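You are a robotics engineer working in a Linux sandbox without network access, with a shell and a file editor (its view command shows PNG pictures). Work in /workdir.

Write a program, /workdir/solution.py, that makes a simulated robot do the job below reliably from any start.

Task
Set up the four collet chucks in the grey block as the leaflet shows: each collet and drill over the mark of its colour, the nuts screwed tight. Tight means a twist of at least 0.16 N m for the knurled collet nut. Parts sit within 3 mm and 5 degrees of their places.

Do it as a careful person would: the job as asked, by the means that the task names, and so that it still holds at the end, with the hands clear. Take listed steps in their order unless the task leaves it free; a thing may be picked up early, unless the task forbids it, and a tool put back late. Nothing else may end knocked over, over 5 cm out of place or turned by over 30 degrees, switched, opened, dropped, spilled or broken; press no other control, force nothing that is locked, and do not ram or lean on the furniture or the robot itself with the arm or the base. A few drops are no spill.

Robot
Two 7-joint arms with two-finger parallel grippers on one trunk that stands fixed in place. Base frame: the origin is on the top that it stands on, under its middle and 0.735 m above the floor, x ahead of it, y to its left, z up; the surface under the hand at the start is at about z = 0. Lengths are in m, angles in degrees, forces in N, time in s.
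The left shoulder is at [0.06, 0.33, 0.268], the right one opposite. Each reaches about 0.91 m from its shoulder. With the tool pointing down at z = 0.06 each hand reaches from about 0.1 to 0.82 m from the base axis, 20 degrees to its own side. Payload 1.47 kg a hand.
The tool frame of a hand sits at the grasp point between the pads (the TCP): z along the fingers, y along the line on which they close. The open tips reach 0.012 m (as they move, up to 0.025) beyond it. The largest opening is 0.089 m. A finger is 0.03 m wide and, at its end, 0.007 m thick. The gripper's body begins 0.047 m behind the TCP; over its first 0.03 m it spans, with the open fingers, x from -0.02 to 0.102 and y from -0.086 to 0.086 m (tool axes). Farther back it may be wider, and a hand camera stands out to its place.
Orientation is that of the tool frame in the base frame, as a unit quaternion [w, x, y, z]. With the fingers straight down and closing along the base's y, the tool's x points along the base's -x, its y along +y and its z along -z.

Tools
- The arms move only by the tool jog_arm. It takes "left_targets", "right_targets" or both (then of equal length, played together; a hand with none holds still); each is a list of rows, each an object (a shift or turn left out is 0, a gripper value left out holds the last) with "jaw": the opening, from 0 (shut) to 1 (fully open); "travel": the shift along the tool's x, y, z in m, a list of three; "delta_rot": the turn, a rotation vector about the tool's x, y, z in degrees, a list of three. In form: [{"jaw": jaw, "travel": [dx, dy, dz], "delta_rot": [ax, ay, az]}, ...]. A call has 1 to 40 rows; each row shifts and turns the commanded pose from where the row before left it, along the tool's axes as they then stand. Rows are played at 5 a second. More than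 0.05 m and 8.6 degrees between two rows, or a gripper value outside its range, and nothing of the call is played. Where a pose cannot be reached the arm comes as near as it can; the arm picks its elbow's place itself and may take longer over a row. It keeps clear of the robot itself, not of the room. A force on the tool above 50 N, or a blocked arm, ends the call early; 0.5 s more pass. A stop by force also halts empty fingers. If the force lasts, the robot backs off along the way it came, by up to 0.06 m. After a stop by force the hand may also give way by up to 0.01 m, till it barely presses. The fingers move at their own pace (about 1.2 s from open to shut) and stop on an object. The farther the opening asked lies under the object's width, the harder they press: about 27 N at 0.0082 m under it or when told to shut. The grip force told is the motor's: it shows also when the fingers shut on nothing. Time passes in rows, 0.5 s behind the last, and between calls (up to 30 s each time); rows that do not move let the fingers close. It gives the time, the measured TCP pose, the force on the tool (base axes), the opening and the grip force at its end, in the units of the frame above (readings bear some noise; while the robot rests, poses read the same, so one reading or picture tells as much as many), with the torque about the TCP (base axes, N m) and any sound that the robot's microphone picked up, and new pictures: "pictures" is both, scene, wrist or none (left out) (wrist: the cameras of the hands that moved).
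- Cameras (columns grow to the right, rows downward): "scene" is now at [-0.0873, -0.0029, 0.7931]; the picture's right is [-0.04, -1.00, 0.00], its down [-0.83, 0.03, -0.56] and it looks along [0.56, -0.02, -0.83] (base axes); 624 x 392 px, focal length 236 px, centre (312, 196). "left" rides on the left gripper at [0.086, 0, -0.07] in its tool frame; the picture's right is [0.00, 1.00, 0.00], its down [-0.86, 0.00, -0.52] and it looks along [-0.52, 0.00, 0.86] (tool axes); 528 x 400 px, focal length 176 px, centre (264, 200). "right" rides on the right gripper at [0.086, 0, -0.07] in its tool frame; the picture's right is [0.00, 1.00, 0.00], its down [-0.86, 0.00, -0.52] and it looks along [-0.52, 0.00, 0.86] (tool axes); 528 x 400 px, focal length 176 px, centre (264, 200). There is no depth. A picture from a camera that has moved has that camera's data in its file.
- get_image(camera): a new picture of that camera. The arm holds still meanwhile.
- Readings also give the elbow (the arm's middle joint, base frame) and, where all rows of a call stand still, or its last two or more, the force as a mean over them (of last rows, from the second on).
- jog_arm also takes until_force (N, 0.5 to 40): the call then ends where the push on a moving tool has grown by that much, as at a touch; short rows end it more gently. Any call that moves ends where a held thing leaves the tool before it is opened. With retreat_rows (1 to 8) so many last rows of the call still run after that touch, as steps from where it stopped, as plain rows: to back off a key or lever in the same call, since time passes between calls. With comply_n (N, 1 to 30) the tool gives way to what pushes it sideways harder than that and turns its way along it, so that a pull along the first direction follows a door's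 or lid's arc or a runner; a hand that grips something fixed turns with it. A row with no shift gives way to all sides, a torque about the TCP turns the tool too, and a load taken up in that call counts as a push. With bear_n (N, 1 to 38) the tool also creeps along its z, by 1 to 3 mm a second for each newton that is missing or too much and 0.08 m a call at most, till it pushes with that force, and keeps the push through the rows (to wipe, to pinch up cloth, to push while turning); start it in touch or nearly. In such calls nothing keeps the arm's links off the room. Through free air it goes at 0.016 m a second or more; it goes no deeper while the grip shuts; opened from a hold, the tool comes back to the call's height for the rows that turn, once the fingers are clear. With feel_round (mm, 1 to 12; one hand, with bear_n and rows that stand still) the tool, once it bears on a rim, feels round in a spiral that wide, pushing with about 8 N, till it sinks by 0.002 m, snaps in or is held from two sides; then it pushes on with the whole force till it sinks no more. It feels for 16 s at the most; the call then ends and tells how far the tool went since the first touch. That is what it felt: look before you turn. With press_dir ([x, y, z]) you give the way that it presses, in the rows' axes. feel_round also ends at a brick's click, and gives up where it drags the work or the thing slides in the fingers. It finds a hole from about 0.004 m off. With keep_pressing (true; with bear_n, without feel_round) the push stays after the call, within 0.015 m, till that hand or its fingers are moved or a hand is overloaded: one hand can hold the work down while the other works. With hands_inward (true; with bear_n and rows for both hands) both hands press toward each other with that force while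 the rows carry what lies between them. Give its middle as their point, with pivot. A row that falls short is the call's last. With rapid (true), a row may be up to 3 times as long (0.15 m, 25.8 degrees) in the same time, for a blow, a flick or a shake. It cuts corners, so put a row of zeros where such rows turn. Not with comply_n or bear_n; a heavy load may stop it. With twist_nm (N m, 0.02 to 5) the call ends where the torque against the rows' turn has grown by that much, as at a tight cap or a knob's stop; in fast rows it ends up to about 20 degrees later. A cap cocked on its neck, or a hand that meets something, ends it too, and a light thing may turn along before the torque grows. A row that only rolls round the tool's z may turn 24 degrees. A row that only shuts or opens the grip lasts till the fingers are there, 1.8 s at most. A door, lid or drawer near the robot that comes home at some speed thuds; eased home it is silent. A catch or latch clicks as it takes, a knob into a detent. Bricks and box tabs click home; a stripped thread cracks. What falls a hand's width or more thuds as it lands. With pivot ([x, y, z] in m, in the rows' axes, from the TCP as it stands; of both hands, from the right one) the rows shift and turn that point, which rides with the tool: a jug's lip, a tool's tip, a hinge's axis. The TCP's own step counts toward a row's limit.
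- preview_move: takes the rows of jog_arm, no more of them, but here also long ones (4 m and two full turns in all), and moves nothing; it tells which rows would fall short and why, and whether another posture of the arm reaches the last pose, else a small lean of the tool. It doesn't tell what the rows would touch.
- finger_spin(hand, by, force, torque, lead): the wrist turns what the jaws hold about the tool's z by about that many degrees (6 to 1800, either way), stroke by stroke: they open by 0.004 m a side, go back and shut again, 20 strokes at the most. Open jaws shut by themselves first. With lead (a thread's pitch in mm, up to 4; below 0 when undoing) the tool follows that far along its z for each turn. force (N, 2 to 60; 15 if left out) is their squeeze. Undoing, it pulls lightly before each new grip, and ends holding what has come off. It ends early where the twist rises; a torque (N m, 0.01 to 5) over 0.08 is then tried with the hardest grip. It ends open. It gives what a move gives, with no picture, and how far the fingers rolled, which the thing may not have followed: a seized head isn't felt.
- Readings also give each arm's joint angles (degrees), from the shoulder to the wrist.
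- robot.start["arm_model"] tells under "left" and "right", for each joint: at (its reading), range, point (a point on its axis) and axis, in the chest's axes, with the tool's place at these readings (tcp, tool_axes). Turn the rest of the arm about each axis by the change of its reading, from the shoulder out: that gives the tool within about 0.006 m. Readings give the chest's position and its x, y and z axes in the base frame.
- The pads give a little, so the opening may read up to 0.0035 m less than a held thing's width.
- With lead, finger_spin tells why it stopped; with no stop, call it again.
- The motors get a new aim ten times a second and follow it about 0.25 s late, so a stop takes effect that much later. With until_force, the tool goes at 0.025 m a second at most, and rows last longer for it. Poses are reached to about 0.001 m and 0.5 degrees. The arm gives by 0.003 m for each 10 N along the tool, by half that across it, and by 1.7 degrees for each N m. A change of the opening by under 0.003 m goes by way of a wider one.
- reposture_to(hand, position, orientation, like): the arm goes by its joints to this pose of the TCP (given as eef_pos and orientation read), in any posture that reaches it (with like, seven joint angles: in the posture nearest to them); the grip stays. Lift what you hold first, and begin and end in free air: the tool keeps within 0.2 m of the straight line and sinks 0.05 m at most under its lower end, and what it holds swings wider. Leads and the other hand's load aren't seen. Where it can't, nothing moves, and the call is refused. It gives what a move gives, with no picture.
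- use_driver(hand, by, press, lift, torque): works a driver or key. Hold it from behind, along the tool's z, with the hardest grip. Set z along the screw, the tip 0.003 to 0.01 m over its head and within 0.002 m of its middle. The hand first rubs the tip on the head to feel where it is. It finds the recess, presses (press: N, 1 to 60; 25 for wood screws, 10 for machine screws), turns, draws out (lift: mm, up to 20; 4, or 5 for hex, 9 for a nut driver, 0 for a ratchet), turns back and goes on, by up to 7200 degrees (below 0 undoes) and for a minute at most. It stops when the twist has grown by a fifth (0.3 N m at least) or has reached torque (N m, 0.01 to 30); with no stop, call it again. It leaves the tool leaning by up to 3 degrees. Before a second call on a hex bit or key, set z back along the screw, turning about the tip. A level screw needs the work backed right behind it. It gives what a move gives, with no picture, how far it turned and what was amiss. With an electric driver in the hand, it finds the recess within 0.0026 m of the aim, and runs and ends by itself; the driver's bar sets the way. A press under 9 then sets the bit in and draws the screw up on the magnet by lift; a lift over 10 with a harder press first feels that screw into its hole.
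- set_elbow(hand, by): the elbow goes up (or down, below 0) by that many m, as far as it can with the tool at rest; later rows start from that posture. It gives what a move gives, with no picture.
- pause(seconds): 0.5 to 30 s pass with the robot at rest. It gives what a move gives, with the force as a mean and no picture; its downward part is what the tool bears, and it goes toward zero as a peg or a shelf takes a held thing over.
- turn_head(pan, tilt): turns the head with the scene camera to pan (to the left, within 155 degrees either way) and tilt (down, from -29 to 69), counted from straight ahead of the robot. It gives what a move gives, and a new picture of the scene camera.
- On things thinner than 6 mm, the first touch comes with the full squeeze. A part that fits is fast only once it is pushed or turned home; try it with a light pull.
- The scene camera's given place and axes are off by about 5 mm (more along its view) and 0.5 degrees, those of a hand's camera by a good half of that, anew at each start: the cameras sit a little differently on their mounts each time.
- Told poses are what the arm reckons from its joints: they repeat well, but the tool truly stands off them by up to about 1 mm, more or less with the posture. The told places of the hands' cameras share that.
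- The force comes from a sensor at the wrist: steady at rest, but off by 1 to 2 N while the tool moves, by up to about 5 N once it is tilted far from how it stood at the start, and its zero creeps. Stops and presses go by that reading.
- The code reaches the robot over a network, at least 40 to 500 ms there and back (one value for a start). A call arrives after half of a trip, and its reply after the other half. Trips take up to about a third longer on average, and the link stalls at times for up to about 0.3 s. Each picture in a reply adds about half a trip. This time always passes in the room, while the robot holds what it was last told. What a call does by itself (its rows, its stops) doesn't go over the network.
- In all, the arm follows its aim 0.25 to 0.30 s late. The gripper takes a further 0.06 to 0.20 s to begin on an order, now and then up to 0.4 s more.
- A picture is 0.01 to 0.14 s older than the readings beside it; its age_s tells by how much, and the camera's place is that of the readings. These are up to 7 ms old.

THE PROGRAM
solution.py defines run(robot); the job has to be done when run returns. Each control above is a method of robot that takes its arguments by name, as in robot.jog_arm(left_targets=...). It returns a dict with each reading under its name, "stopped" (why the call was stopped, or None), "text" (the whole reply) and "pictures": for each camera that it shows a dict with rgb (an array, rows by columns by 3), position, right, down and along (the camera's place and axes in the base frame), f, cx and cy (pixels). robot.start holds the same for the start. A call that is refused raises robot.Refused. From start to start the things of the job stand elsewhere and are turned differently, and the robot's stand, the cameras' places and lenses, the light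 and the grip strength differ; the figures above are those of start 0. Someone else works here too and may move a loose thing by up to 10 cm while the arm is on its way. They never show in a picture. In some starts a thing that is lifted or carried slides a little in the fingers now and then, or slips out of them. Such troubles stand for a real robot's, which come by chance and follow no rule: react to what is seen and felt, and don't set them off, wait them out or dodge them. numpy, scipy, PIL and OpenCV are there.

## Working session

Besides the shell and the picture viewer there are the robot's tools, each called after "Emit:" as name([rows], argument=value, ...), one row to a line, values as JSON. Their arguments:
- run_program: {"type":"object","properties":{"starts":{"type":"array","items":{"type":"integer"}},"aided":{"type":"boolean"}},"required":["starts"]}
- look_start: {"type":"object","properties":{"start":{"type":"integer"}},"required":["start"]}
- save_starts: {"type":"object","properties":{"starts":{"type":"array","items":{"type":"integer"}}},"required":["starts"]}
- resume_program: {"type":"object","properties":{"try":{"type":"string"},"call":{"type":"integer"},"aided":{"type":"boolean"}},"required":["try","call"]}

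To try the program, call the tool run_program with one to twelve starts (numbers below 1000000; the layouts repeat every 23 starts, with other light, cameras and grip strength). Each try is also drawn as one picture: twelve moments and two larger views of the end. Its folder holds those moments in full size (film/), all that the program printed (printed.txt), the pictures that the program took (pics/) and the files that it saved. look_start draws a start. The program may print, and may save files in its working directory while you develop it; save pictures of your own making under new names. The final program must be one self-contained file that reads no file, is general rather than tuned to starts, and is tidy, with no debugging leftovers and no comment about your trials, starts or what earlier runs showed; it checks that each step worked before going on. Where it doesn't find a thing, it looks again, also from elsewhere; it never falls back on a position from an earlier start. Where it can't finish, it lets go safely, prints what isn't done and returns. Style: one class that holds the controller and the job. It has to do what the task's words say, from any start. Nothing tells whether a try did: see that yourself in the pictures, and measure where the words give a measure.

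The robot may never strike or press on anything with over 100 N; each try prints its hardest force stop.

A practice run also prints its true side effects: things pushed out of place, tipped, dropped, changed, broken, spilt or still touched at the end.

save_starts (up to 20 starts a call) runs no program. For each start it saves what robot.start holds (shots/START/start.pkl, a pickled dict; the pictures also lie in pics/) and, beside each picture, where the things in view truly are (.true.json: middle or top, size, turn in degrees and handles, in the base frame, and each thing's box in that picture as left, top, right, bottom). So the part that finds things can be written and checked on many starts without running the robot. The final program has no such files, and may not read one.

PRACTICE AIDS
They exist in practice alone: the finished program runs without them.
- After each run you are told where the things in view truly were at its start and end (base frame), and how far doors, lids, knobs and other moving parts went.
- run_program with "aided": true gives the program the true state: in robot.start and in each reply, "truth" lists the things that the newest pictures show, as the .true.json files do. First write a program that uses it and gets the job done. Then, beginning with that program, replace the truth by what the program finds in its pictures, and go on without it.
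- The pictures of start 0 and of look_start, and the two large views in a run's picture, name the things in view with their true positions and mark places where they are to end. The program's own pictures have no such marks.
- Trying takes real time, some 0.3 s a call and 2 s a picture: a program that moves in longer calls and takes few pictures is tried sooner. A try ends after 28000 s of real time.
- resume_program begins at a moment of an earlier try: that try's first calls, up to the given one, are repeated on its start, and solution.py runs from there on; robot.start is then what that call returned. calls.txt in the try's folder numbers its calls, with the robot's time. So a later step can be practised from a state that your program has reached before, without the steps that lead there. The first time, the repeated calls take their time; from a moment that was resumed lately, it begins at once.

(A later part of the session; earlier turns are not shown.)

```bash
cd /workdir; f=runs/012*/printed.txt; grep -v -E "stroke|fine" $f | cut -c1-170 | head -100
```

```text
  29.9 calibrated left [409.6006, 39.967] 0.032 [3.1772, 1.9574, -5.5706] [0.2054, 0.055, -0.1407] 0.998 976
  56.4 calibrated right [410.1413, 39.9422] -0.2092 [-0.9067, 1.8682, -0.8707] [-0.1262, -0.0293, 0.0694] 1.0 976
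  72.3 picked chuck None [0.462, -0.207, 0.063, 217.1046, 0.0] 0.0317 [-0.0071, -0.0788, 59.1]
  79.0   inhand [-1.3589, -0.5225, 0.1915] 1 0.0317
  79.0 station blue [-0.3017, -0.0679] 0.8693 173
  85.3   z 0.0073
  88.7   placed [0.41, 0.153, 0.006] 0 90.0
  97.7 picked chuck None [0.389, -0.24, 0.063, 189.6046, 0.0] 0.0312 [-0.072, -0.1303, 58.4002]
 104.3   inhand [0.2336, -0.5699, 0.0015] 1 0.0312
 104.3 station green [-0.1718, 0.1011] 0.7761 156
 110.7   z 0.0063
 113.5   placed [0.41, 0.078, 0.006] 0 90.0
 122.8 picked chuck None [0.496, -0.284, 0.063, 152.1046, 0.0] 0.0317 [0.1939, -0.4436, 58.2002]
 128.9   inhand [-0.1889, 0.5347, -0.2001] 0 0.0317
 128.9 station yellow [0.2331, 0.0976] 0.6758 123
 135.2   z 0.0063
 138.1   placed [0.41, 0.003, 0.006] 0 -90.0
 147.3 picked chuck None [0.422, -0.316, 0.063, 167.1046, 0.0] 0.0307 [0.6296, 0.0602, 58.1]
 153.1   inhand [0.6729, 0.3755, 0.0974] 0 0.0307
 153.1 station red [0.4903, 0.2124] 0.6792 108
 159.0   z 0.0105
 160.4      shift [-1.0881, -0.8369, 4.2991] 0 0.0504 0.0 [0.0, -0.1, 0.5] [0.4108, -0.0721, 0.0929]
 161.9   placed [0.41, -0.072, 0.006] 0 -91.0
 174.3 picked collet red [0.476, 0.22, 0.025, 180.0, 0.0] 0.0253 [-0.6974, 0.1948, 24.1983]
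 180.4   inhand [0.0642, -0.1836, 0.9042] 0 0.0253
 180.4 station red [-0.4572, 0.272] 0.6923 144
 185.2   z 0.0704
 188.1   placed [0.41, -0.072, 0.0705] 0 95.0
 196.6 picked collet yellow [0.539, 0.255, 0.025, 150.0, 0.0] 0.0256 [-0.2179, 0.5793, 25.9979]
 203.1   inhand [0.0714, -1.2533, 0.0074] 0 0.0256
 203.1 station yellow [-0.5038, -0.1165] 0.6971 145
 207.9   z 0.0719
 210.6   placed [0.41, 0.003, 0.0705] 0 149.0
 219.7 picked collet green [0.537, 0.426, 0.025, 180.0, 0.0] 0.0259 [-0.1026, 0.3999, 26.3999]
 227.1   inhand [-0.3622, -1.1327, 0.305] 0 0.0259
 227.1 station green [-0.8112, -0.0716] 0.6971 145
 231.9   z 0.0724
 234.6   placed [0.41, 0.078, 0.0705] 0 46.0
 242.7 picked collet blue [0.536, 0.309, 0.025, 180.0, 0.0] 0.0259 [-0.3004, 0.001, 25.6995]
 248.7   inhand [0.4711, -0.1327, 0.1008] 0 0.0259
 248.7 station blue [-0.8688, 0.1261] 0.6731 140
 253.5   z 0.0718
 256.2   placed [0.41, 0.153, 0.0705] 0 105.0
 265.2 picked drill red [0.377, 0.282, 0.06, 160.0, 0.0] 0.0061 [-0.1099, -0.2186, 55.2006]
 272.1   inhand [0.3137, -0.4191, 0.9032] 0 0.0061
 272.1 station red [-0.447, 0.2195] 0.7981 166
 279.8   z 0.0704 150.0
 283.0   placed [0.41, -0.072, 0.07] 0 106.0
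 293.7 picked drill yellow [0.343, 0.351, 0.06, 160.0, 0.0] 0.0077 [0.6305, 0.2267, 55.8008]
 301.3   inhand [0.6502, -0.8254, 0.2063] 0 0.0077
 301.3 station yellow [-0.626, -0.007] 0.7788 162
 308.9   z 0.0709 150.0
 312.0   placed [0.41, 0.002, 0.07] 0 106.0
 321.7 picked drill green [0.394, 0.248, 0.06, 180.0, 0.0] 0.0099 [0.5014, -0.1752, 56.2014]
 326.8   inhand [0.1821, 0.1816, 0.099] 0 0.0099
 326.8 station green [-0.7692, 0.1018] 0.75 156
 334.4   z 0.0712 150.0
 337.5   placed [0.41, 0.078, 0.07] 0 86.0
 347.2 picked drill blue [0.36, 0.317, 0.06, 180.0, 0.0] 0.012 [0.5844, -0.5955, 55.303]
 352.5   inhand [-0.0931, -0.2554, -0.4999] 0 0.012
 352.5 station blue [-0.9672, 0.0899] 0.7548 157
 360.1   z 0.0704 150.0
 363.3   placed [0.41, 0.153, 0.07] 0 86.0
 372.6 picked nut None [0.556, 0.148, 0.01, 180.0, -26.0] 0.0416 [4.007, 0.0598, 8.8765]
 378.3   inhand [0.9551, 0.2031, 0.5157] 0 0.0416
 378.3 station blue [-0.544, 0.0298] 0.6779 141
 387.7   z 0.0875
 389.0   placed [0.41, 0.153, 0.0865] 0 21.0
 389.0   sweep 159.7908 261.7908
 519.7   screwed 1100.0 0.5814
 520.7   tight [0.41, 0.153, 0.0825] 0 20.0
 528.8    > the left upper arm leant on something, up to 11 N
 531.3    > the left upper arm leant on something, up to 11 N
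 531.3 picked nut None [0.543, 0.04, 0.01, 180.0, -26.0] 0.0419 [0.9574, 0.0763, 6.24]
 533.4    > the left upper arm leant on something, up to 11 N
 536.8   inhand [1.0668, -0.6244, 0.5971] 0 0.0419
 536.8 station green [-0.5574, 0.3721] 0.6442 134
 545.8   z 0.0835
 547.0   placed [0.41, 0.078, 0.0865] 0 -29.0
 547.0   sweep 159.7908 198.7908
 761.4   screwed 1089.0 0.4929
 762.9   tight [0.41, 0.078, 0.0825] 0 -30.0
 780.3 picked nut None [0.482, -0.032, 0.01, 180.0, -26.0] 0.0419 [3.9728, 0.1146, 8.9464]
 785.4   inhand [-0.5447, -0.2968, 1.3459] 0 0.0419
 785.4 station yellow [-0.3919, -0.2437] 0.6058 126
 794.4   z 0.0876
 795.8      shift [2.1457, 0.262, 0.9298] 0 0.0499 0.0 [0.1, 0.3, 0.5] [0.4195, 0.0023, 0.1201]
 795.8   placed [0.41, 0.002, 0.0865] 0 25.0
 795.8   sweep 158.7908 199.7908
TROUBLE the right hand fell short of its aim t angles: [-12.7, -13.1, 3.0, 126.6, 0.2, 66.4, -9.6]
left_elbow: [0.0459, 0.324, 0.5653]
right_eef_pos: [0.418, 0.0079, 0.1056]
right_orientation: [0.056, 0.926, 0.16, -0.337]
right_contact_force: [0.3, 0.4, 0.6]
right_ft_torque: [-0.05, -0.02, 0.02]
right_finger_gap: 0.0504
right_finger_force: 0.1
right_joint angles: [23.4, 46.4, 20.9, 74.6, 0.1, 98.3, 23.7]
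right_elbow: [0.2778, -0.2148, 0.4352]
right joints allow a turn about the tool's z of: [170.0, -230.0]
```

```bash
cd /workdir && ls && ls src dev runs && cat src/00_head.py src/10_motion.py
```

```text
dev
lay.py
pics
runs
shots
solution.py
src
start0
dev:
aided_job.py
base.py
cal0.pkl
mont.py
sweep.py
tri.py

runs:
002_start1
004_start0
005_start0
006_start0
007_start0
008_start0
009_start0
010_start0
011_start0
012_start0

src:
00_head.py
10_motion.py
20_vision.py
"""Sets up four collet chucks in their block: chucks, collets, drills, then the nuts, screwed tight.

A hand pose is [x, y, z, yaw, lean]: the point between the fingertips, the turn about the vertical
(180 puts the hand camera on the far side) and the lean about the line on which the fingers close.
"""
import itertools

import cv2
import numpy as np
from scipy import ndimage
from scipy.optimize import least_squares
from scipy.spatial.transform import Rotation

SIDE = {"left": 1, "right": -1}
OTHER = {"left": "right", "right": "left"}
FULL_GAP = 0.0888
TIP = np.array([0.0, 0.0, 0.0245])
UP = np.array([0.0, 0.0, 1.0])

COLOURS = ("red", "yellow", "green", "blue")
HUE = {"red": 1.0, "yellow": 47.0, "green": 133.0, "blue": 220.0}
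CONTRAST = {"red": (1.0, -0.7, -0.3), "yellow": (0.5, 0.5, -1.0), "green": (-0.8, 1.0, -0.2),
            "blue": (-0.8, -0.2, 1.0), "light": (0.34, 0.33, 0.33), "dark": (-0.34, -0.33, -0.33)}

# Measures of the block, in its own frame: y runs along the row of holes.
PITCH = 0.075
RAIL_TOP = 0.0515
MARK_OFFSET, MARK_LENGTH, MARK_WIDTH = 0.02625, 0.044, 0.0065
BLOCK_HALF = (0.037, 0.152)

# Measures of the parts, from the foot up.
DRILL_RADIUS = {"red": 0.003, "yellow": 0.004, "green": 0.005, "blue": 0.006}
DRILL_LENGTH = {"red": 0.090, "yellow": 0.096, "green": 0.102, "blue": 0.108}


class Trouble(Exception):
    """A step did not work out."""


def about(axis, degrees):
    return Rotation.from_euler(axis, degrees, degrees=True).as_matrix()


def tool_axes(yaw, lean):
    return about("z", yaw) @ np.diag([-1.0, 1.0, -1.0]) @ about("y", lean)


def wrapped(degrees, period=360.0):
    return (degrees + period / 2) % period - period / 2


def unit(vectors):
    return vectors / (np.linalg.norm(vectors, axis=-1, keepdims=True) + 1e-12)


def raised(pose, by):
    return np.add(pose, [0, 0, by, 0, 0])


def at_height(pose, z):
    return np.array([pose[0], pose[1], z, pose[3], pose[4]])


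class ChuckSetter:
    """The controller of both arms and the job."""

    def __init__(self, robot):
        self.robot = robot
        self.state = robot.start
        self.aim = {hand: self.measured(hand) for hand in SIDE}
        self.pose = {hand: self.measured_pose(hand) for hand in SIDE}
        self.mount = {hand: np.zeros(6) for hand in SIDE}
        self.held = {hand: None for hand in SIDE}
        self.block = None
        self.order = COLOURS
        self.parts = []
        self.boxes = {}
        self.leaflet = None
        self.done = set()

    # ------------------------------------------------------------------ arms

    def measured(self, hand):
        """The TCP's position and the tool's axes as the arm tells them."""
        w, x, y, z = self.state[hand + "_orientation"]
        return np.array(self.state[hand + "_eef_pos"]), Rotation.from_quat([x, y, z, w]).as_matrix()

    def measured_pose(self, hand):
        """The hand pose, its yaw counted as far round as the wrist is wound."""
        position, axes = self.measured(hand)
        tip = position + axes @ TIP
        yaw = np.degrees(np.arctan2(-axes[0, 1], axes[1, 1]))
        wound = self.easy_yaw(hand, tip) + SIDE[hand] * self.state[hand + "_joint angles"][6]
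        return np.array([*tip, wound + wrapped(yaw - wound), np.degrees(np.arctan2(axes[2, 0], -axes[2, 2]))])

    def gap(self, hand):
        return self.state[hand + "_finger_gap"]

    def force(self, hand):
        return np.array(self.state[hand + "_contact_force"])

    def shoulder(self, hand):
        return np.array([0.06, 0.33 * SIDE[hand], 0.268])

    def easy_yaw(self, hand, place):
        """The yaw at which the last wrist joint stands in the middle of its range."""
        dx, dy = np.asarray(place)[:2] - self.shoulder(hand)[:2]
        return 180.0 + np.degrees(np.arctan2(dy, dx))

    def stretch(self, hand, pose):
        """The distance from the shoulder to the wrist that a pose needs."""
        along = tool_axes(*pose[3:])[:, 2]
        reach = pose[:3] - 0.2715 * along - self.shoulder(hand)
        return np.linalg.norm(reach - 0.076 * unit(reach - (reach @ along) * along))

    def reaches(self, hand, pose):
        return 0.12 < self.stretch(hand, pose) < 0.63 and abs(pose[3] - self.easy_yaw(hand, pose)) < 140

    def jog(self, hand, rows, **options):
        """Plays rows; returns why they were stopped, if they were."""
        for first in range(0, len(rows), 40):
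            self.state = self.robot.jog_arm(**{hand + "_targets": rows[first:first + 40]}, **options)
            if self.state["stopped"]:
                break
        return self.state["stopped"]

    def rows_through(self, hand, poses, step, turn):
        """Rows that lead through the poses, with the hand pose at the end of each."""
        position, axes = self.aim[hand]
        rows, track = [], [self.pose[hand]]
        for goal in poses:
            start, change = track[-1], np.asarray(goal, float) - track[-1]
            swing = np.hypot(*change[3:])
            count = int(np.ceil(max(np.linalg.norm(change[:3]) / step, swing / turn, 1) - 1e-6))
            for pose in start + change * np.linspace(0, 1, count + 1)[1:, None]:
                goal_axes = tool_axes(*pose[3:])
                shift = pose[:3] - goal_axes @ TIP - position
                rotation = Rotation.from_matrix(axes.T @ goal_axes).as_rotvec(degrees=True)
                pieces = int(max(np.linalg.norm(shift) / 0.049, np.linalg.norm(rotation) / 8.55)) + 1
                for _ in range(pieces):
                    rows.append({"travel": (axes.T @ shift / pieces).tolist(), "delta_rot": (rotation / pieces).tolist()})
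                    axes = axes @ Rotation.from_rotvec(rotation / pieces, degrees=True).as_matrix()
                position = position + shift
                track.append(pose)
        return rows, np.array(track)

    def move(self, hand, *poses, step=0.04, turn=8.0, gap=None, **options):
        """Moves through the poses in straight lines; returns whether a stop that was asked for ended it."""
        rows, track = self.rows_through(hand, poses, step, turn)
        if gap is not None:
            rows[0]["jaw"] = min(1.0, gap / FULL_GAP)
        stopped = self.jog(hand, rows, **options)
        reached = self.measured_pose(hand)
        pose = track[-1]
        if stopped:
            fine = ndimage.zoom(track, (20, 1), order=1)
            pose = fine[np.argmin(np.linalg.norm((fine - reached) * [1, 1, 1, 0.002, 0.002], axis=1))]
        short = np.linalg.norm(reached[:3] - pose[:3]) > 0.006 or np.abs(reached[3:] - pose[3:]).max() > 4
        if short or (stopped and "the measured one" in stopped):
            self.pose[hand], self.aim[hand] = reached, self.measured(hand)
        else:
            axes = tool_axes(*pose[3:])
            self.pose[hand], self.aim[hand] = pose, (pose[:3] - axes @ TIP, axes)
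        if stopped and "asked" not in stopped:
            raise Trouble(stopped)
        if short and not options:
            raise Trouble("the %s hand fell short of its aim" % hand)
        return bool(stopped)

    def set_gap(self, hand, gap):
        """Opens or shuts the fingers and returns the opening that they came to."""
        self.jog(hand, [{"jaw": min(1.0, gap / FULL_GAP)}])
        return self.gap(hand)

    def lower(self, hand, z, force, step=0.003):
        """Lowers the fingertips to a height or to a touch, and returns the height reached."""
        self.move(hand, at_height(self.pose[hand], z), step=step, until_force=force)
        return self.measured_pose(hand)[2]

    # ------------------------------------------------------------------ room for the hands

    @staticmethod
    def finger_boxes(gap):
        """Boxes (low and high corner, tool frame) that enclose both fingers with their links."""
        pad = gap / 2
        tip = np.interp(gap, [0.026, 0.042, 0.06, FULL_GAP], [0.0253, 0.024, 0.0212, 0.012])
        knuckle = np.interp(gap, [0.0, 0.02, 0.05, FULL_GAP], [0.054, 0.063, 0.076, 0.086])
        boxes = [[(-0.015, pad, tip - 0.037), (0.015, pad + 0.007, tip)],
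                 [(-0.008, pad + 0.007, tip - 0.045), (0.008, pad + 0.014, tip - 0.008)],
                 [(-0.0135, min(pad, 0.028), -0.05), (0.0135, pad + 0.019, tip - 0.037)]]
        for share in (0.25, 0.5, 0.75, 1.0):
            y = pad + 0.019 + share * (knuckle - pad - 0.019)
            boxes.append([(-0.006, y - 0.009, -0.07), (0.006, y, tip - 0.038 - 0.029 * share)])
        boxes = np.array(boxes)
        return np.concatenate([boxes, boxes * [1, -1, 1]])

    def hand_points(self, gap):
        """Points on the edges and undersides of the fingers, the gripper's body and the camera."""
        body = [[(-0.021, -0.053, -0.06), (0.028, 0.053, -0.047)], [(-0.03, -0.053, -0.15), (0.036, 0.053, -0.068)],
                [(-0.057, -0.018, -0.12), (-0.03, 0.018, -0.08)], [(0.07, -0.022, -0.1), (0.104, 0.022, -0.064)]]
        points = []
        for low, high in [*self.finger_boxes(gap), *np.array(body)]:
            spacing = 0.004 if np.abs(high - low)[1] < 0.03 else 0.008
            lines = [np.linspace(a, b, int(abs(b - a) / spacing) + 2) for a, b in zip(low, high)]
            grid = np.stack(np.meshgrid(*lines, indexing="ij"), -1)
            points += [grid[:, :, -1], grid[[0, 0, -1, -1], [0, -1, 0, -1]]]
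        return np.concatenate([p.reshape(-1, 3) for p in points]) - TIP

    def clearance(self, points, spare=()):
        """The least distance of the points from everything known that stands on the table."""
        def to_prism(beside, top):
            above = points[:, 2] - top
            return np.where((beside > 0) & (above > 0), np.hypot(beside, above), np.maximum(beside, above)).min()

        least = [1.0]
        for centre, yaw, half, top in self.boxes.values():
            local = np.abs((points[:, :2] - centre) @ about("z", yaw)[:2, :2]) - half
            least.append(to_prism(local.max(axis=1), top))
        for part in self.parts:
            if not any(part is other for other in (*spare, *self.held.values())):
                for x, y, radius, top in self.columns(part):
                    least.append(to_prism(np.hypot(points[:, 0] - x, points[:, 1] - y) - radius, top))
        return min(least)

    def columns(self, part):
        """Upright cylinders (x, y, radius, top) that enclose a part."""
        kind, (x, y, z) = part["kind"], part["foot"]
        if kind == "drill":
            return [(x, y, DRILL_RADIUS[part["colour"]], z + DRILL_LENGTH[part["colour"]])]
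        steps = {"chuck": [(0.025, 0.05), (0.016, 0.086)], "collet": [(0.013, 0.035)], "nut": [(0.021, 0.023)]}
        return [(x, y, radius, z + top) for radius, top in steps[kind]]

    def room(self, pose, points, spare=()):
        return self.clearance(pose[:3] + points @ tool_axes(*pose[3:]).T, spare)

    def best_pose(self, hand, poses, gap, spare=(), enough=0.008):
        """Of the poses, in their order, the first with enough room, else the one with the most."""
        points = self.hand_points(gap)
        best, most = None, 0.0015
        for pose in poses:
            pose = np.asarray(pose, float)
            if self.reaches(hand, pose):
                room = self.room(pose, points, spare)
                if room >= enough:
                    return pose
                if room > most:
                    best, most = pose, room
        return best

    def travel(self, hand, goal, gap=None):
        """Goes up, across and down to a pose, high enough for the hand and what it holds."""
        start, goal = self.pose[hand], np.asarray(goal, float)
        points = self.hand_points(max(self.gap(hand), gap or 0))[::3]
        if self.held[hand]:
            points = np.concatenate([points, self.held[hand]["outline"]])
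        way = [start, goal]
        behind = self.block[0] - 0.02 if self.block is not None else 0.0
        if abs(goal[1] - start[1]) > 0.15 and min(start[0], goal[0]) < behind:
            near, far = (start, goal) if start[0] < goal[0] else (goal, start)
            way.insert(1, np.array([behind, *(0.8 * near + 0.2 * far)[1:]]))
        stages = []
        for a, b in zip(way, way[1:]):
            count = int(max(np.linalg.norm((b - a)[:2]) / 0.012, np.hypot(*(b - a)[3:]) / 10)) + 2
            stages += [at_height(p, 0)[:3] + points @ tool_axes(*p[3:]).T for p in np.linspace(a, b, count)]
        swept = np.concatenate(stages)
        height = max(start[2], goal[2])
        while self.clearance(swept + height * UP) < 0.012 and height < 0.33:
            height += 0.008
        poses = [at_height(pose, height) for pose in way]
        if height - start[2] > 0.001:
            poses.insert(0, poses[0])
        if height - goal[2] > 0.001:
            poses += [poses[-1], goal]
        self.move(hand, *poses, step=0.025 if self.held[hand] else 0.04, gap=gap)

    def park(self, hand):
        """Takes a hand to its own side, out of the way of the other."""
        middle = 0.0 if self.block is None else self.block[1]
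        y = max(middle + 0.36, 0.33) if hand == "left" else min(middle - 0.36, -0.31)
        goal = np.array([0.46, y, 0.23, 180.0, 0.0])
        if np.abs(goal - self.pose[hand]).max() > 0.02:
            self.travel(hand, goal, gap=None if self.held[hand] else 0.03)

    def unwind(self):
        """Turns both wrists back from the ends of their range, the right hand away from its side."""
        for hand in SIDE:
            pose = self.pose[hand]
            towards = np.sign(180.0 - pose[3])
            self.move(hand, pose + [0, 0, 0, 25 * towards, 0],
                      [0.46, 0.31 * SIDE[hand], 0.26, pose[3] + 70 * towards, 0],
                      [0.46, 0.31 * SIDE[hand], 0.23, 180.0, 0])
```

```bash
cd /workdir && cat src/20_vision.py dev/aided_job.py
```

```text
    # ------------------------------------------------------------------ pictures

    def look(self, hand):
        """A new picture of a hand camera."""
        return self.view_of(hand, self.robot.get_image(camera=hand)["pictures"][hand])

    def view_of(self, hand, picture):
        """A picture with its colours balanced on the gripper's white body, and what the gripper hides."""
        rgb = np.asarray(picture["rgb"], np.float32)
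        rows, columns = rgb.shape[:2]
        white = np.median(rgb[-35:, columns // 3:2 * columns // 3].reshape(-1, 3), axis=0)
        view = {"hand": hand, "rgb": rgb * (white.mean() / white), "tool": self.measured(hand),
                "position": np.array(picture["position"], float),
                "axes": np.array([picture["right"], picture["down"], picture["along"]], float).T,
                "f": picture["f"], "centre": np.array([picture["cx"], picture["cy"]]) - 0.5}
        position, axes = view["tool"]
        hidden = np.zeros((rows, columns), np.uint8)
        for box in self.finger_boxes(self.gap(hand)):
            corners = np.array(list(itertools.product(*box.T)))
            self.fill(hidden, self.project(view, position + corners @ axes.T))
        hidden[int(self.project(view, position + axes @ [0.027, 0, -0.047])[1]):] = 1
        hidden[[0, -1]] = hidden[:, [0, -1]] = 1
        view["free"] = 1.0 - cv2.dilate(hidden, np.ones((5, 5), np.uint8)).astype(np.float32)
        return view

    @staticmethod
    def fill(mask, pixels):
        cv2.fillConvexPoly(mask, cv2.convexHull(np.clip(pixels, -3000, 3000).round().astype(np.int32)), 1)

    def camera(self, view, mount=None):
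        """The camera's true place and axes, given how it sits on its mount."""
        mount = self.mount[view["hand"]] if mount is None else mount
        return view["position"] + view["axes"] @ mount[:3], view["axes"] @ cv2.Rodrigues(mount[3:])[0]

    def project(self, view, points, mount=None):
        origin, axes = self.camera(view, mount)
        local = (points - origin) @ axes
        return view["centre"] + view["f"] * local[..., :2] / np.maximum(local[..., 2:], 0.005)

    def on_level(self, view, pixels, z):
        """Where the rays through the pixels meet a level plane."""
        origin, axes = self.camera(view)
        flat = (np.asarray(pixels, float) - view["centre"]) / view["f"]
        rays = flat @ axes[:, :2].T + axes[:, 2]
        return origin + rays * (z - origin[2]) / np.minimum(rays[..., 2:], -1e-3)

    @staticmethod
    def sample(image, pixels):
        return ndimage.map_coordinates(image, [pixels[..., 1], pixels[..., 0]], order=1)

    def plan_view(self, view, image, xs, ys, z):
        """An image of the view laid on a level plane, with x along its rows and y along its columns."""
        x, y = np.meshgrid(xs, ys, indexing="ij")
        pixels = self.project(view, np.stack([x, y, np.full_like(x, z)], -1)).astype(np.float32)
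        return cv2.remap(image.astype(np.float32), pixels[..., 0], pixels[..., 1], cv2.INTER_LINEAR)

    def channel(self, view, name):
        if name not in view:
            view[name] = view["rgb"] @ np.float32(CONTRAST[name])
        return view[name]

    def painted(self, view, colour):
        """Which pixels show one of the four marking colours."""
        hue, saturation, value = cv2.split(cv2.cvtColor(view["rgb"] / 255, cv2.COLOR_RGB2HSV))
        spread, least = {"red": (13, 0.42), "yellow": (9, 0.55), "green": (30, 0.3), "blue": (16, 0.42)}[colour]
        return (np.abs(wrapped(hue - HUE[colour])) < spread) & (saturation > least) & (value > 0.14) & (view["free"] > 0)

    def find_edges(self, view, edges, reach, mount=None):
        """Searches across the projected model edges; returns the edges' pixels, normals and strengths."""
        pixels = self.project(view, edges["at"], mount)
        along = self.project(view, edges["at"] + 1e-4 * edges["along"], mount) - pixels
        normals = unit(along[:, ::-1] * [1, -1])
        outward = self.project(view, edges["at"] + 1e-4 * edges["out"], mount) - pixels
        normals *= np.where((outward * normals).sum(1) < 0, -1, 1)[:, None]
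        offsets = np.arange(-reach - 1.5, reach + 1.51, 0.25)
        probes = pixels[:, None] + normals[:, None] * offsets[:, None]
        falls = np.zeros(probes.shape[:2])
        for name in set(edges["channel"]):
            chosen = edges["channel"] == name
            profile = self.sample(self.channel(view, "light" if name == "any" else name), probes[chosen])
            fall = -4 * ndimage.gaussian_filter1d(profile, 2.4, axis=1, order=1, mode="nearest")
            falls[chosen] = np.abs(fall) if name == "any" else fall
        before, middle, after = falls[:, 5:-7], falls[:, 6:-6], falls[:, 7:-5]
        offsets = offsets[6:-6]
        peaks = np.where((middle >= before) & (middle > after) & (middle > 0), middle, 0)
        peaks *= self.sample(view["free"], probes[:, 6:-6]) > 0.99
        best = np.arange(len(pixels)), np.argmax(np.sqrt(peaks) * np.exp(-0.5 * (offsets / reach) ** 2), axis=1)
        bend = np.minimum(before[best] - 2 * middle[best] + after[best], -1e-6)
        found = offsets[best[1]] + 0.25 * np.clip(0.5 * (before[best] - after[best]) / bend, -1, 1)
        return pixels + normals * found[:, None], normals, peaks[best]

    def fit(self, views, model, guess, reaches=(5, 3, 2), slack=None, faintest=2.5):
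        """Fits a model to the edges in the views.

        model(values, view) gives the edges and the camera's mount. The result is the values, the share of the
        edges in sight that were found where the model has them, and their number.
        """
        values = np.array(guess, float)
        slack = np.full(len(values), 1.0) if slack is None else np.asarray(slack)
        for reach in reaches:
            matches, sought = [], 0
            for view in views:
                edges, mount = model(values, view)
                pixels, normals, strength = self.find_edges(view, edges, reach, mount)
                in_sight = edges["seen"] & (self.sample(view["free"], self.project(view, edges["at"], mount)) > 0.99)
                good = in_sight & (strength > faintest)
                matches.append((view, good, pixels[good], normals[good]))
                sought += in_sight.sum()

            def misfit(trial):
                errors = [(trial - guess) / slack]
                for view, good, pixels, normals in matches:
                    edges, mount = model(trial, view)
                    errors.append(((self.project(view, edges["at"][good], mount) - pixels) * normals).sum(1))
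                return np.concatenate(errors)

            result = least_squares(misfit, values, loss="cauchy", f_scale=0.2 * reach, x_scale="jac", max_nfev=12)
            values = result.x
        count = int((np.abs(result.fun[len(values):]) < 0.8).sum())
        return values, count / max(sought, 1), count

    # ------------------------------------------------------------------ the block

    def station(self, colour, block=None):
        """Where the hole with the mark of a colour is."""
        x, y, yaw = self.block if block is None else block
        return np.array([x, y]) + about("z", yaw)[:2, 1] * PITCH * (self.order.index(colour) - 1.5)

    def mark_edges(self, block):
        """The outlines of the eight colour marks on the rails."""
        at, out, channel = [], [], []
        for (index, colour), rail, edge in itertools.product(enumerate(self.order), (-1, 1), (-1, 1)):
            x, y = rail * MARK_OFFSET, (index - 1.5) * PITCH
            at += [(x + edge * MARK_WIDTH / 2, y + t * MARK_LENGTH / 20, RAIL_TOP) for t in range(-8, 9, 2)]
            at += [(x + t * MARK_WIDTH / 12, y + edge * MARK_LENGTH / 2, RAIL_TOP) for t in (-3, -1, 1, 3)]
            out += [(edge, 0, 0)] * 9 + [(0, edge, 0)] * 4
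            channel += [colour] * 13
        axes = about("z", block[2])
        out = np.array(out) @ axes.T
        return {"at": np.array(at) @ axes.T + [block[0], block[1], 0], "out": out, "along": np.cross(UP, out),
                "channel": np.array(channel), "seen": np.ones(len(at), bool)}

    def spot_block(self, view):
        """Searches a view for two rows of four colour marks; returns the block's pose and its colours."""
        cell, margin = 0.002, 72
        xs, ys = np.arange(0.08, 0.76, cell), np.arange(-0.48, 0.48, cell)
        maps = np.array([cv2.GaussianBlur(self.plan_view(view, self.painted(view, colour), xs, ys, RAIL_TOP), (0, 0), 1.2)
                         for colour in COLOURS])
        rows, columns = len(xs) - 2 * margin, len(ys) - 2 * margin
        best, found = 0.25, None
        for yaw in np.arange(-90, 90, 2.0):
            axes = about("z", yaw)[:2, :2]
            votes = np.zeros((4, 4, rows, columns), np.float32)
            for index, rail, t in itertools.product(range(4), (-1, 1), (-0.4, 0, 0.4)):
                spot = axes @ [rail * MARK_OFFSET, (index - 1.5) * PITCH + t * MARK_LENGTH]
                i, j = np.round(spot / cell).astype(int) + margin
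                votes[index] += maps[:, i:i + rows, j:j + columns] / 6
            score = np.sqrt(votes.max(axis=1)).mean(axis=0) ** 2
            i, j = np.unravel_index(score.argmax(), score.shape)
            order = tuple(COLOURS[k] for k in votes[:, :, i, j].argmax(axis=1))
            if score[i, j] > best and len(set(order)) == 4 and votes[:, :, i, j].max(axis=1).min() > 0.1:
                best, found = score[i, j], (np.array([xs[i + margin], ys[j + margin], yaw]), order)
        return found

    def find_block(self):
        for x, y, z in ((0.40, 0.03, 0.23), (0.46, 0.14, 0.27), (0.40, -0.07, 0.27)):
            self.move("left", [x, y, z, 180, 0], gap=FULL_GAP)
            view = self.look("left")
            found = self.spot_block(view)
            if found:
                self.order = found[1]
                self.set_block(found[0])
                return view
        raise Trouble("the block was not found")

    def set_block(self, block):
        self.block = np.array(block)
        self.boxes["block"] = (self.block[:2], self.block[2], np.array(BLOCK_HALF), RAIL_TOP)
        self.boxes["lugs"] = (self.block[:2], self.block[2], np.array([0.013, BLOCK_HALF[1] + 0.02]), 0.012)

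    def calibrate(self, hand):
        """Finds how a camera sits on its mount, and the block's exact pose, from views all round the marks."""
        views = []
        for along, z, yaw in ((0.05, 0.15, 175), (0.0, 0.10, 105), (-0.06, 0.09, 150), (0.06, 0.09, 210), (0.0, 0.10, 255)):
            x, y = self.block[:2] + about("z", self.block[2])[:2, 1] * along
            self.travel(hand, [x, y, z + 0.03, yaw, 0], gap=FULL_GAP)
            views.append(self.look(hand))
        values, share, count = self.fit(views, lambda v, view: (self.mark_edges(v[:3]), v[3:]), [*self.block, *np.zeros(6)],
                                        reaches=(12, 8, 5, 3, 2, 2), slack=[1, 1, 100] + [0.01] * 3 + [0.02] * 3, faintest=5)
        if share < 0.5:
            raise Trouble("the %s camera could not be calibrated on the block's marks" % hand)
        self.set_block(values[:3])
        self.mount[hand] = values[3:]
        self.note("calibrated", hand, values[:2] * 1000, values[2], values[3:6] * 1000, np.degrees(values[6:]), share, count)
        return views

    def station_in(self, view, colour):
        """A hole's place as this view shows it, which takes out the arm's own error in this posture."""
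        block, share, count = self.fit([view], lambda v, _: (self.mark_edges(v), None), self.block, reaches=(3, 2),
                                       slack=[0.002, 0.002, 0.3], faintest=5)
        self.note("station", colour, (self.station(colour, block) - self.station(colour)) * 1000, share, count)
        return self.station(colour, block if count > 30 else None)

    def note(self, *things):
        pass

    def run(self):
        self.unwind()
        self.find_block()
        self.truth_all()
        self.calibrate('left'); 
        for p in ([0.47,0.3,0.2,180,0],[0.34,0.32,0.2,180,0]): self.travel('left',np.array(p)+[0,self.block[1]-0.04,0,0,0]); self.tag='survey';self.look('left')
        self.park('left')
        self.calibrate('right')
        for p in ([0.46,-0.2,0.2,180,0],[0.40,-0.28,0.2,180,0]): self.travel('right',np.array(p)+[0,self.block[1]-0.04,0,0,0]); self.tag='survey';self.look('right')
        self.truth_all()
        def yaws(c,w=130): return sorted(np.arange(c-w,c+w+1,10),key=lambda y:abs(y-c))
        def pick(h,part,z,lean,gap,cand,hover):
            for i in range(4):
                self.truth_all()
                f=part['foot'].copy()
                g=self.best_pose(h,[[f[0],f[1],f[2]+z,y,lean] for y in cand],gap,spare=[part])
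                if g is None: raise Trouble('no grasp')
                self.travel(h,raised(g,hover),gap=gap); self.tag='hover '+part['kind']; self.look(h); self.truth_all()
                if np.linalg.norm(part['foot']-f)>0.002: self.note('MOVED at hover',part['kind'],f,part['foot']); continue
                self.lower(h,g[2],4,0.005); self.tag='around '+part['kind']; self.look(h); self.truth_all()
                if np.linalg.norm(part['foot']-f)>0.002: self.note('MOVED at grasp',part['kind'],f,part['foot']); self.move(h,raised(g,hover)); continue
                break
            w=self.set_gap(h,0); self.tag='gripped '+part['kind']; self.look(h); self.truth_all()
            p,R=self.measured(h); part['in']=R.T@(part['foot']-p)-TIP
            r=self.columns(part)[0][2]
            part['outline']=np.array([part['in']+R.T@[r*np.cos(a),r*np.sin(a),0] for a in np.arange(0,6.3,.5)])
            self.held[h]=part; self.note('picked',part['kind'],part['colour'],g,w,part['in']*1000)
            self.move(h,raised(g,0.04),step=0.012)
            return g
        def check(h,part,colour):
            self.tag='carried '+part['kind']; v=self.look(h); self.truth_all()
            p,R=self.measured(h); d=R.T@(part['foot']-p)-TIP-part['in']
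            self.note('  inhand',d*1000,part['tilt'],self.gap(h))
            if np.linalg.norm(d)>0.0018 or part['tilt']>1.5: self.note('SLIP')
            if np.linalg.norm(d)>0.02: raise Trouble('lost')
            return self.station_in(v,colour)-(R@d)[:2]*(np.linalg.norm(d)>0.0018)
        def release(h,part,gap,up):
            self.set_gap(h,gap); self.held[h]=None; part['placed']=True
            self.move(h,raised(self.pose[h],up),step=0.02); self.tag='placed '+part['kind']; self.look(h); self.truth_all()
            self.note('  placed',part['foot'],part['tilt'],part['yaw'])
        h='right'
        for colour in self.order[::-1]:
            part=max([p for p in self.parts if p['kind']=='chuck' and not p.get('placed')],key=lambda p:p['foot'][1])
            turn=wrapped(self.block[2]+90-part['yaw'],180)
            g=pick(h,part,0.058,0,0.05,yaws(195-turn/2,30),0.045)
            s=self.station(colour); self.travel(h,[*s,0.058+0.06,g[3]+turn,0])
            s=check(h,part,colour); self.move(h,[*s,0.058+0.05,g[3]+turn,0],step=0.004)
            z=self.lower(h,0.058,6); self.note('  z',z-0.058)
            release(h,part,0.05,0.05)
        self.park(h); h='left'
        for colour in self.order:
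            part,=[p for p in self.parts if p['kind']=='collet' and p['colour']==colour]
            g=pick(h,part,0.0245,0,0.042,yaws(180),0.03)
            s=self.station(colour); self.travel(h,[*s,0.0245+0.105,170,0])
            s=check(h,part,colour); self.move(h,[*s,0.0245+0.096,170,0],step=0.004)
            z=self.lower(h,0.088,3); self.note('  z',z-0.0245)
            release(h,part,0.042,0.03)
        for colour in self.order:
            part,=[p for p in self.parts if p['kind']=='drill' and p['colour']==colour]
            g=pick(h,part,0.055,0,0.024,[y for y in yaws(180) if abs(wrapped(y-self.row,180))>25],0.07)
            s=self.station(colour); self.travel(h,[*s,0.055+0.12,170,0])
            s=check(h,part,colour)
            y=self.best_pose(h,[[*s,0.125,y,0] for y in yaws(150,60)],0.024,spare=[p for p in self.parts if p['kind']!='drill'])[3]
            self.move(h,[*s,0.055+0.12,y,0],[*s,0.055+0.109,y,0],step=0.004)
            z=self.lower(h,0.119,3,0.002); self.note('  z',z-0.055,y)
            release(h,part,0.024,0.07)
        for colour in self.order[::-1]:
            part=max([p for p in self.parts if p['kind']=='nut' and not p.get('placed')],key=lambda p:p['foot'][1])
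            s=self.station(colour)
            n='left' if s[1]+part['foot'][1]>0 else 'right'
            if n!=h: self.park(h); h=n
            g=pick(h,part,0.0095,-26,0.058,yaws(180),0.045)
            self.travel(h,[*s,0.0095+0.085+DRILL_LENGTH[colour],180,-26])
            s=check(h,part,colour); self.move(h,[*s,0.0095+0.075+DRILL_LENGTH[colour],180,-26],step=0.004)
            self.lower(h,0.12,3,0.005); z=self.lower(h,0.09,3,0.002); self.note('  z',z-0.0095)
            self.set_gap(h,0.05); self.held[h]=None; part['placed']=True
            self.tag='placed nut'; self.look(h); self.truth_all(); self.note('  placed',part['foot'],part['tilt'],part['yaw'])
            self.screw(h,part,s)
        self.park(h)

    def screw(self,h,part,s):
        P=lambda y:np.array([*s,0.089,y,-40])
        pts=self.hand_points(0.05)
        own=[p for p in self.parts if p['kind']!='drill' and np.linalg.norm(p['foot'][:2]-s)<0.02]
        lo=hi=180+self.block[2]
        ok=lambda y:self.reaches(h,P(y)) and self.stretch(h,P(y))>0.3 and self.room(P(y),pts,own)>0.004 and abs(y-180)<85
        while ok(lo-1): lo-=1
        while ok(hi+1): hi+=1
        self.note('  sweep',lo,hi)
        self.move(h,P(180),step=0.004)
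        def twist():
            p,R=self.measured(h); return self.state[h+'_ft_torque'][2]+np.cross(p-[*s,0],self.force(h))[2]
        tot=0
        for i in range(40):
            self.move(h,P(hi)); t0=twist(); self.set_gap(h,0); f0=self.force(h); t1=twist()
            if tot+hi-lo<1030:
                st=self.move(h,P(lo),twist_nm=0.2)
                self.note('    stroke',round(tot),f0,self.force(h),t0,t1,twist(),self.gap(h),st)
            else:
                y=hi
                while y>lo and abs(twist()-t0)<self.limit:
                    y=max(lo,y-max(4,1040-(tot+hi-y))); self.move(h,P(y)); self.note('      fine',tot+hi-y,self.force(h),twist()-t0,self.gap(h))
            tot+=hi-self.pose[h][3]; t=twist()
            self.set_gap(h,0.05)
            if abs(t-twist())>self.limit*0.85 or tot>1200: break
        self.note('  screwed',tot,t-twist())
        self.move(h,P(180)); self.tag='tight nut'; self.look(h); self.truth_all(); self.note('  tight',part['foot'],part['tilt'],part['yaw'])
        self.move(h,P(180)+[0.045,0,0.03,0,0],step=0.015)

    limit=0.35; tag=''; count=0
    def note(self,*a):
        print('%6.1f'%self.state['time_s'],*[np.round(x,4).tolist() if isinstance(x,(np.ndarray,float,np.floating)) else x for x in a])
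    def jog(self,hand,rows,**o):
        for first in range(0, len(rows), 40):
            self.state = self.robot.jog_arm(**{hand + "_targets": rows[first:first + 40]}, **o)
            for l in self.state['text'].split('\n'):
                if not l.startswith(('left_','right_','chest','head','time_s','left joints allow','right joints allow','stops so','hardest')) and 'as was asked' not in l: self.note('   >',l[:250])
            e=self.state['right_elbow']; l=self.state['left_elbow']
            self.ext=np.minimum(getattr(self,'ext',np.ones(3)),[e[1] if self.block is not None else 1,e[0],l[0]])
            if self.held[hand] and 'truth' in self.state:
                part=self.held[hand]; self.last_truth=self.state['truth']; self.truth_all(); p,R=self.measured(hand); d=R.T@(part['foot']-p)-TIP-part['in']
                if np.linalg.norm(d)>0.002: self.note('     shift',d*1000,part['tilt'],self.gap(hand),self.state[hand+'_finger_force'],self.force(hand),p)
            if self.state["stopped"]: break
        return self.state["stopped"]
    def look(self,hand):
        r=self.robot.get_image(camera=hand); self.last_truth=r['truth']; self.count+=1
        self.truth_all()
        import pickle
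        pickle.dump(dict(hand=hand,tag=self.tag,pic={k:v for k,v in r['pictures'][hand].items()},truth=r['truth'],state={k:v for k,v in self.state.items() if k not in('pictures','truth','text')},mount=self.mount[hand],block=self.block,parts=self.parts),open('v%03d.pkl'%self.count,'wb'))
        self.tag=''
        return self.view_of(hand,r['pictures'][hand])
    def truth_all(self):
        C={'six':'red','eight':'yellow','ten':'green','twelve':'blue'}
        if not hasattr(self,'seen0'): self.seen0=1; T=self.robot.start['truth']+self.last_truth
        else: T=self.last_truth
        rest=[];used=[]
        for t in T:
            kind=t['name'].split()[-1]; c=np.array(t['centre'])
            if kind in('board','block'):
                self.boxes[t['name']]=(c[:2],t['yaw'],np.array(t['size'][:2])/2,t['foot_top_z'][1]); continue
            if kind=='leaflet': self.leaf=t; continue
            if kind not in('chuck','collet','drill','nut'): self.note('other',t); continue
            colour=C.get(t['name'].split()[0]); d=dict(kind=kind,colour=colour,foot=c-[0,0,t['size'][2]/2],yaw=t['yaw'],tilt=t['tilt'])
            if kind=='drill' and not hasattr(self,'row'): self.row=t['yaw']
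            m=[p for p in self.parts if p['kind']==kind and p['colour']==colour and (colour or np.linalg.norm(p['foot']-d['foot'])<0.015)]
            if m: m[0].update(d); used.append(id(m[0]))
            elif colour or sum(p['kind']==kind for p in self.parts)<4: self.parts.append(d); used.append(id(d))
            else: rest.append(d)
        for d in rest:
            m=[p for p in self.parts if p['kind']==d['kind'] and id(p) not in used]
            if m:
                p=min(m,key=lambda p:np.linalg.norm(p['foot']-d['foot'])-any(p is q for q in self.held.values())); p.update(d); used.append(id(p))


def run(robot):
    job=ChuckSetter(robot)
    try: job.run()
    except Trouble as e:
        print('TROUBLE',e,job.state['text'][-600:]); job.state=robot.pause(seconds=2); robot.get_image(camera='scene')
    print('elbow extremes',job.ext,getattr(job,'leaf',None))
```

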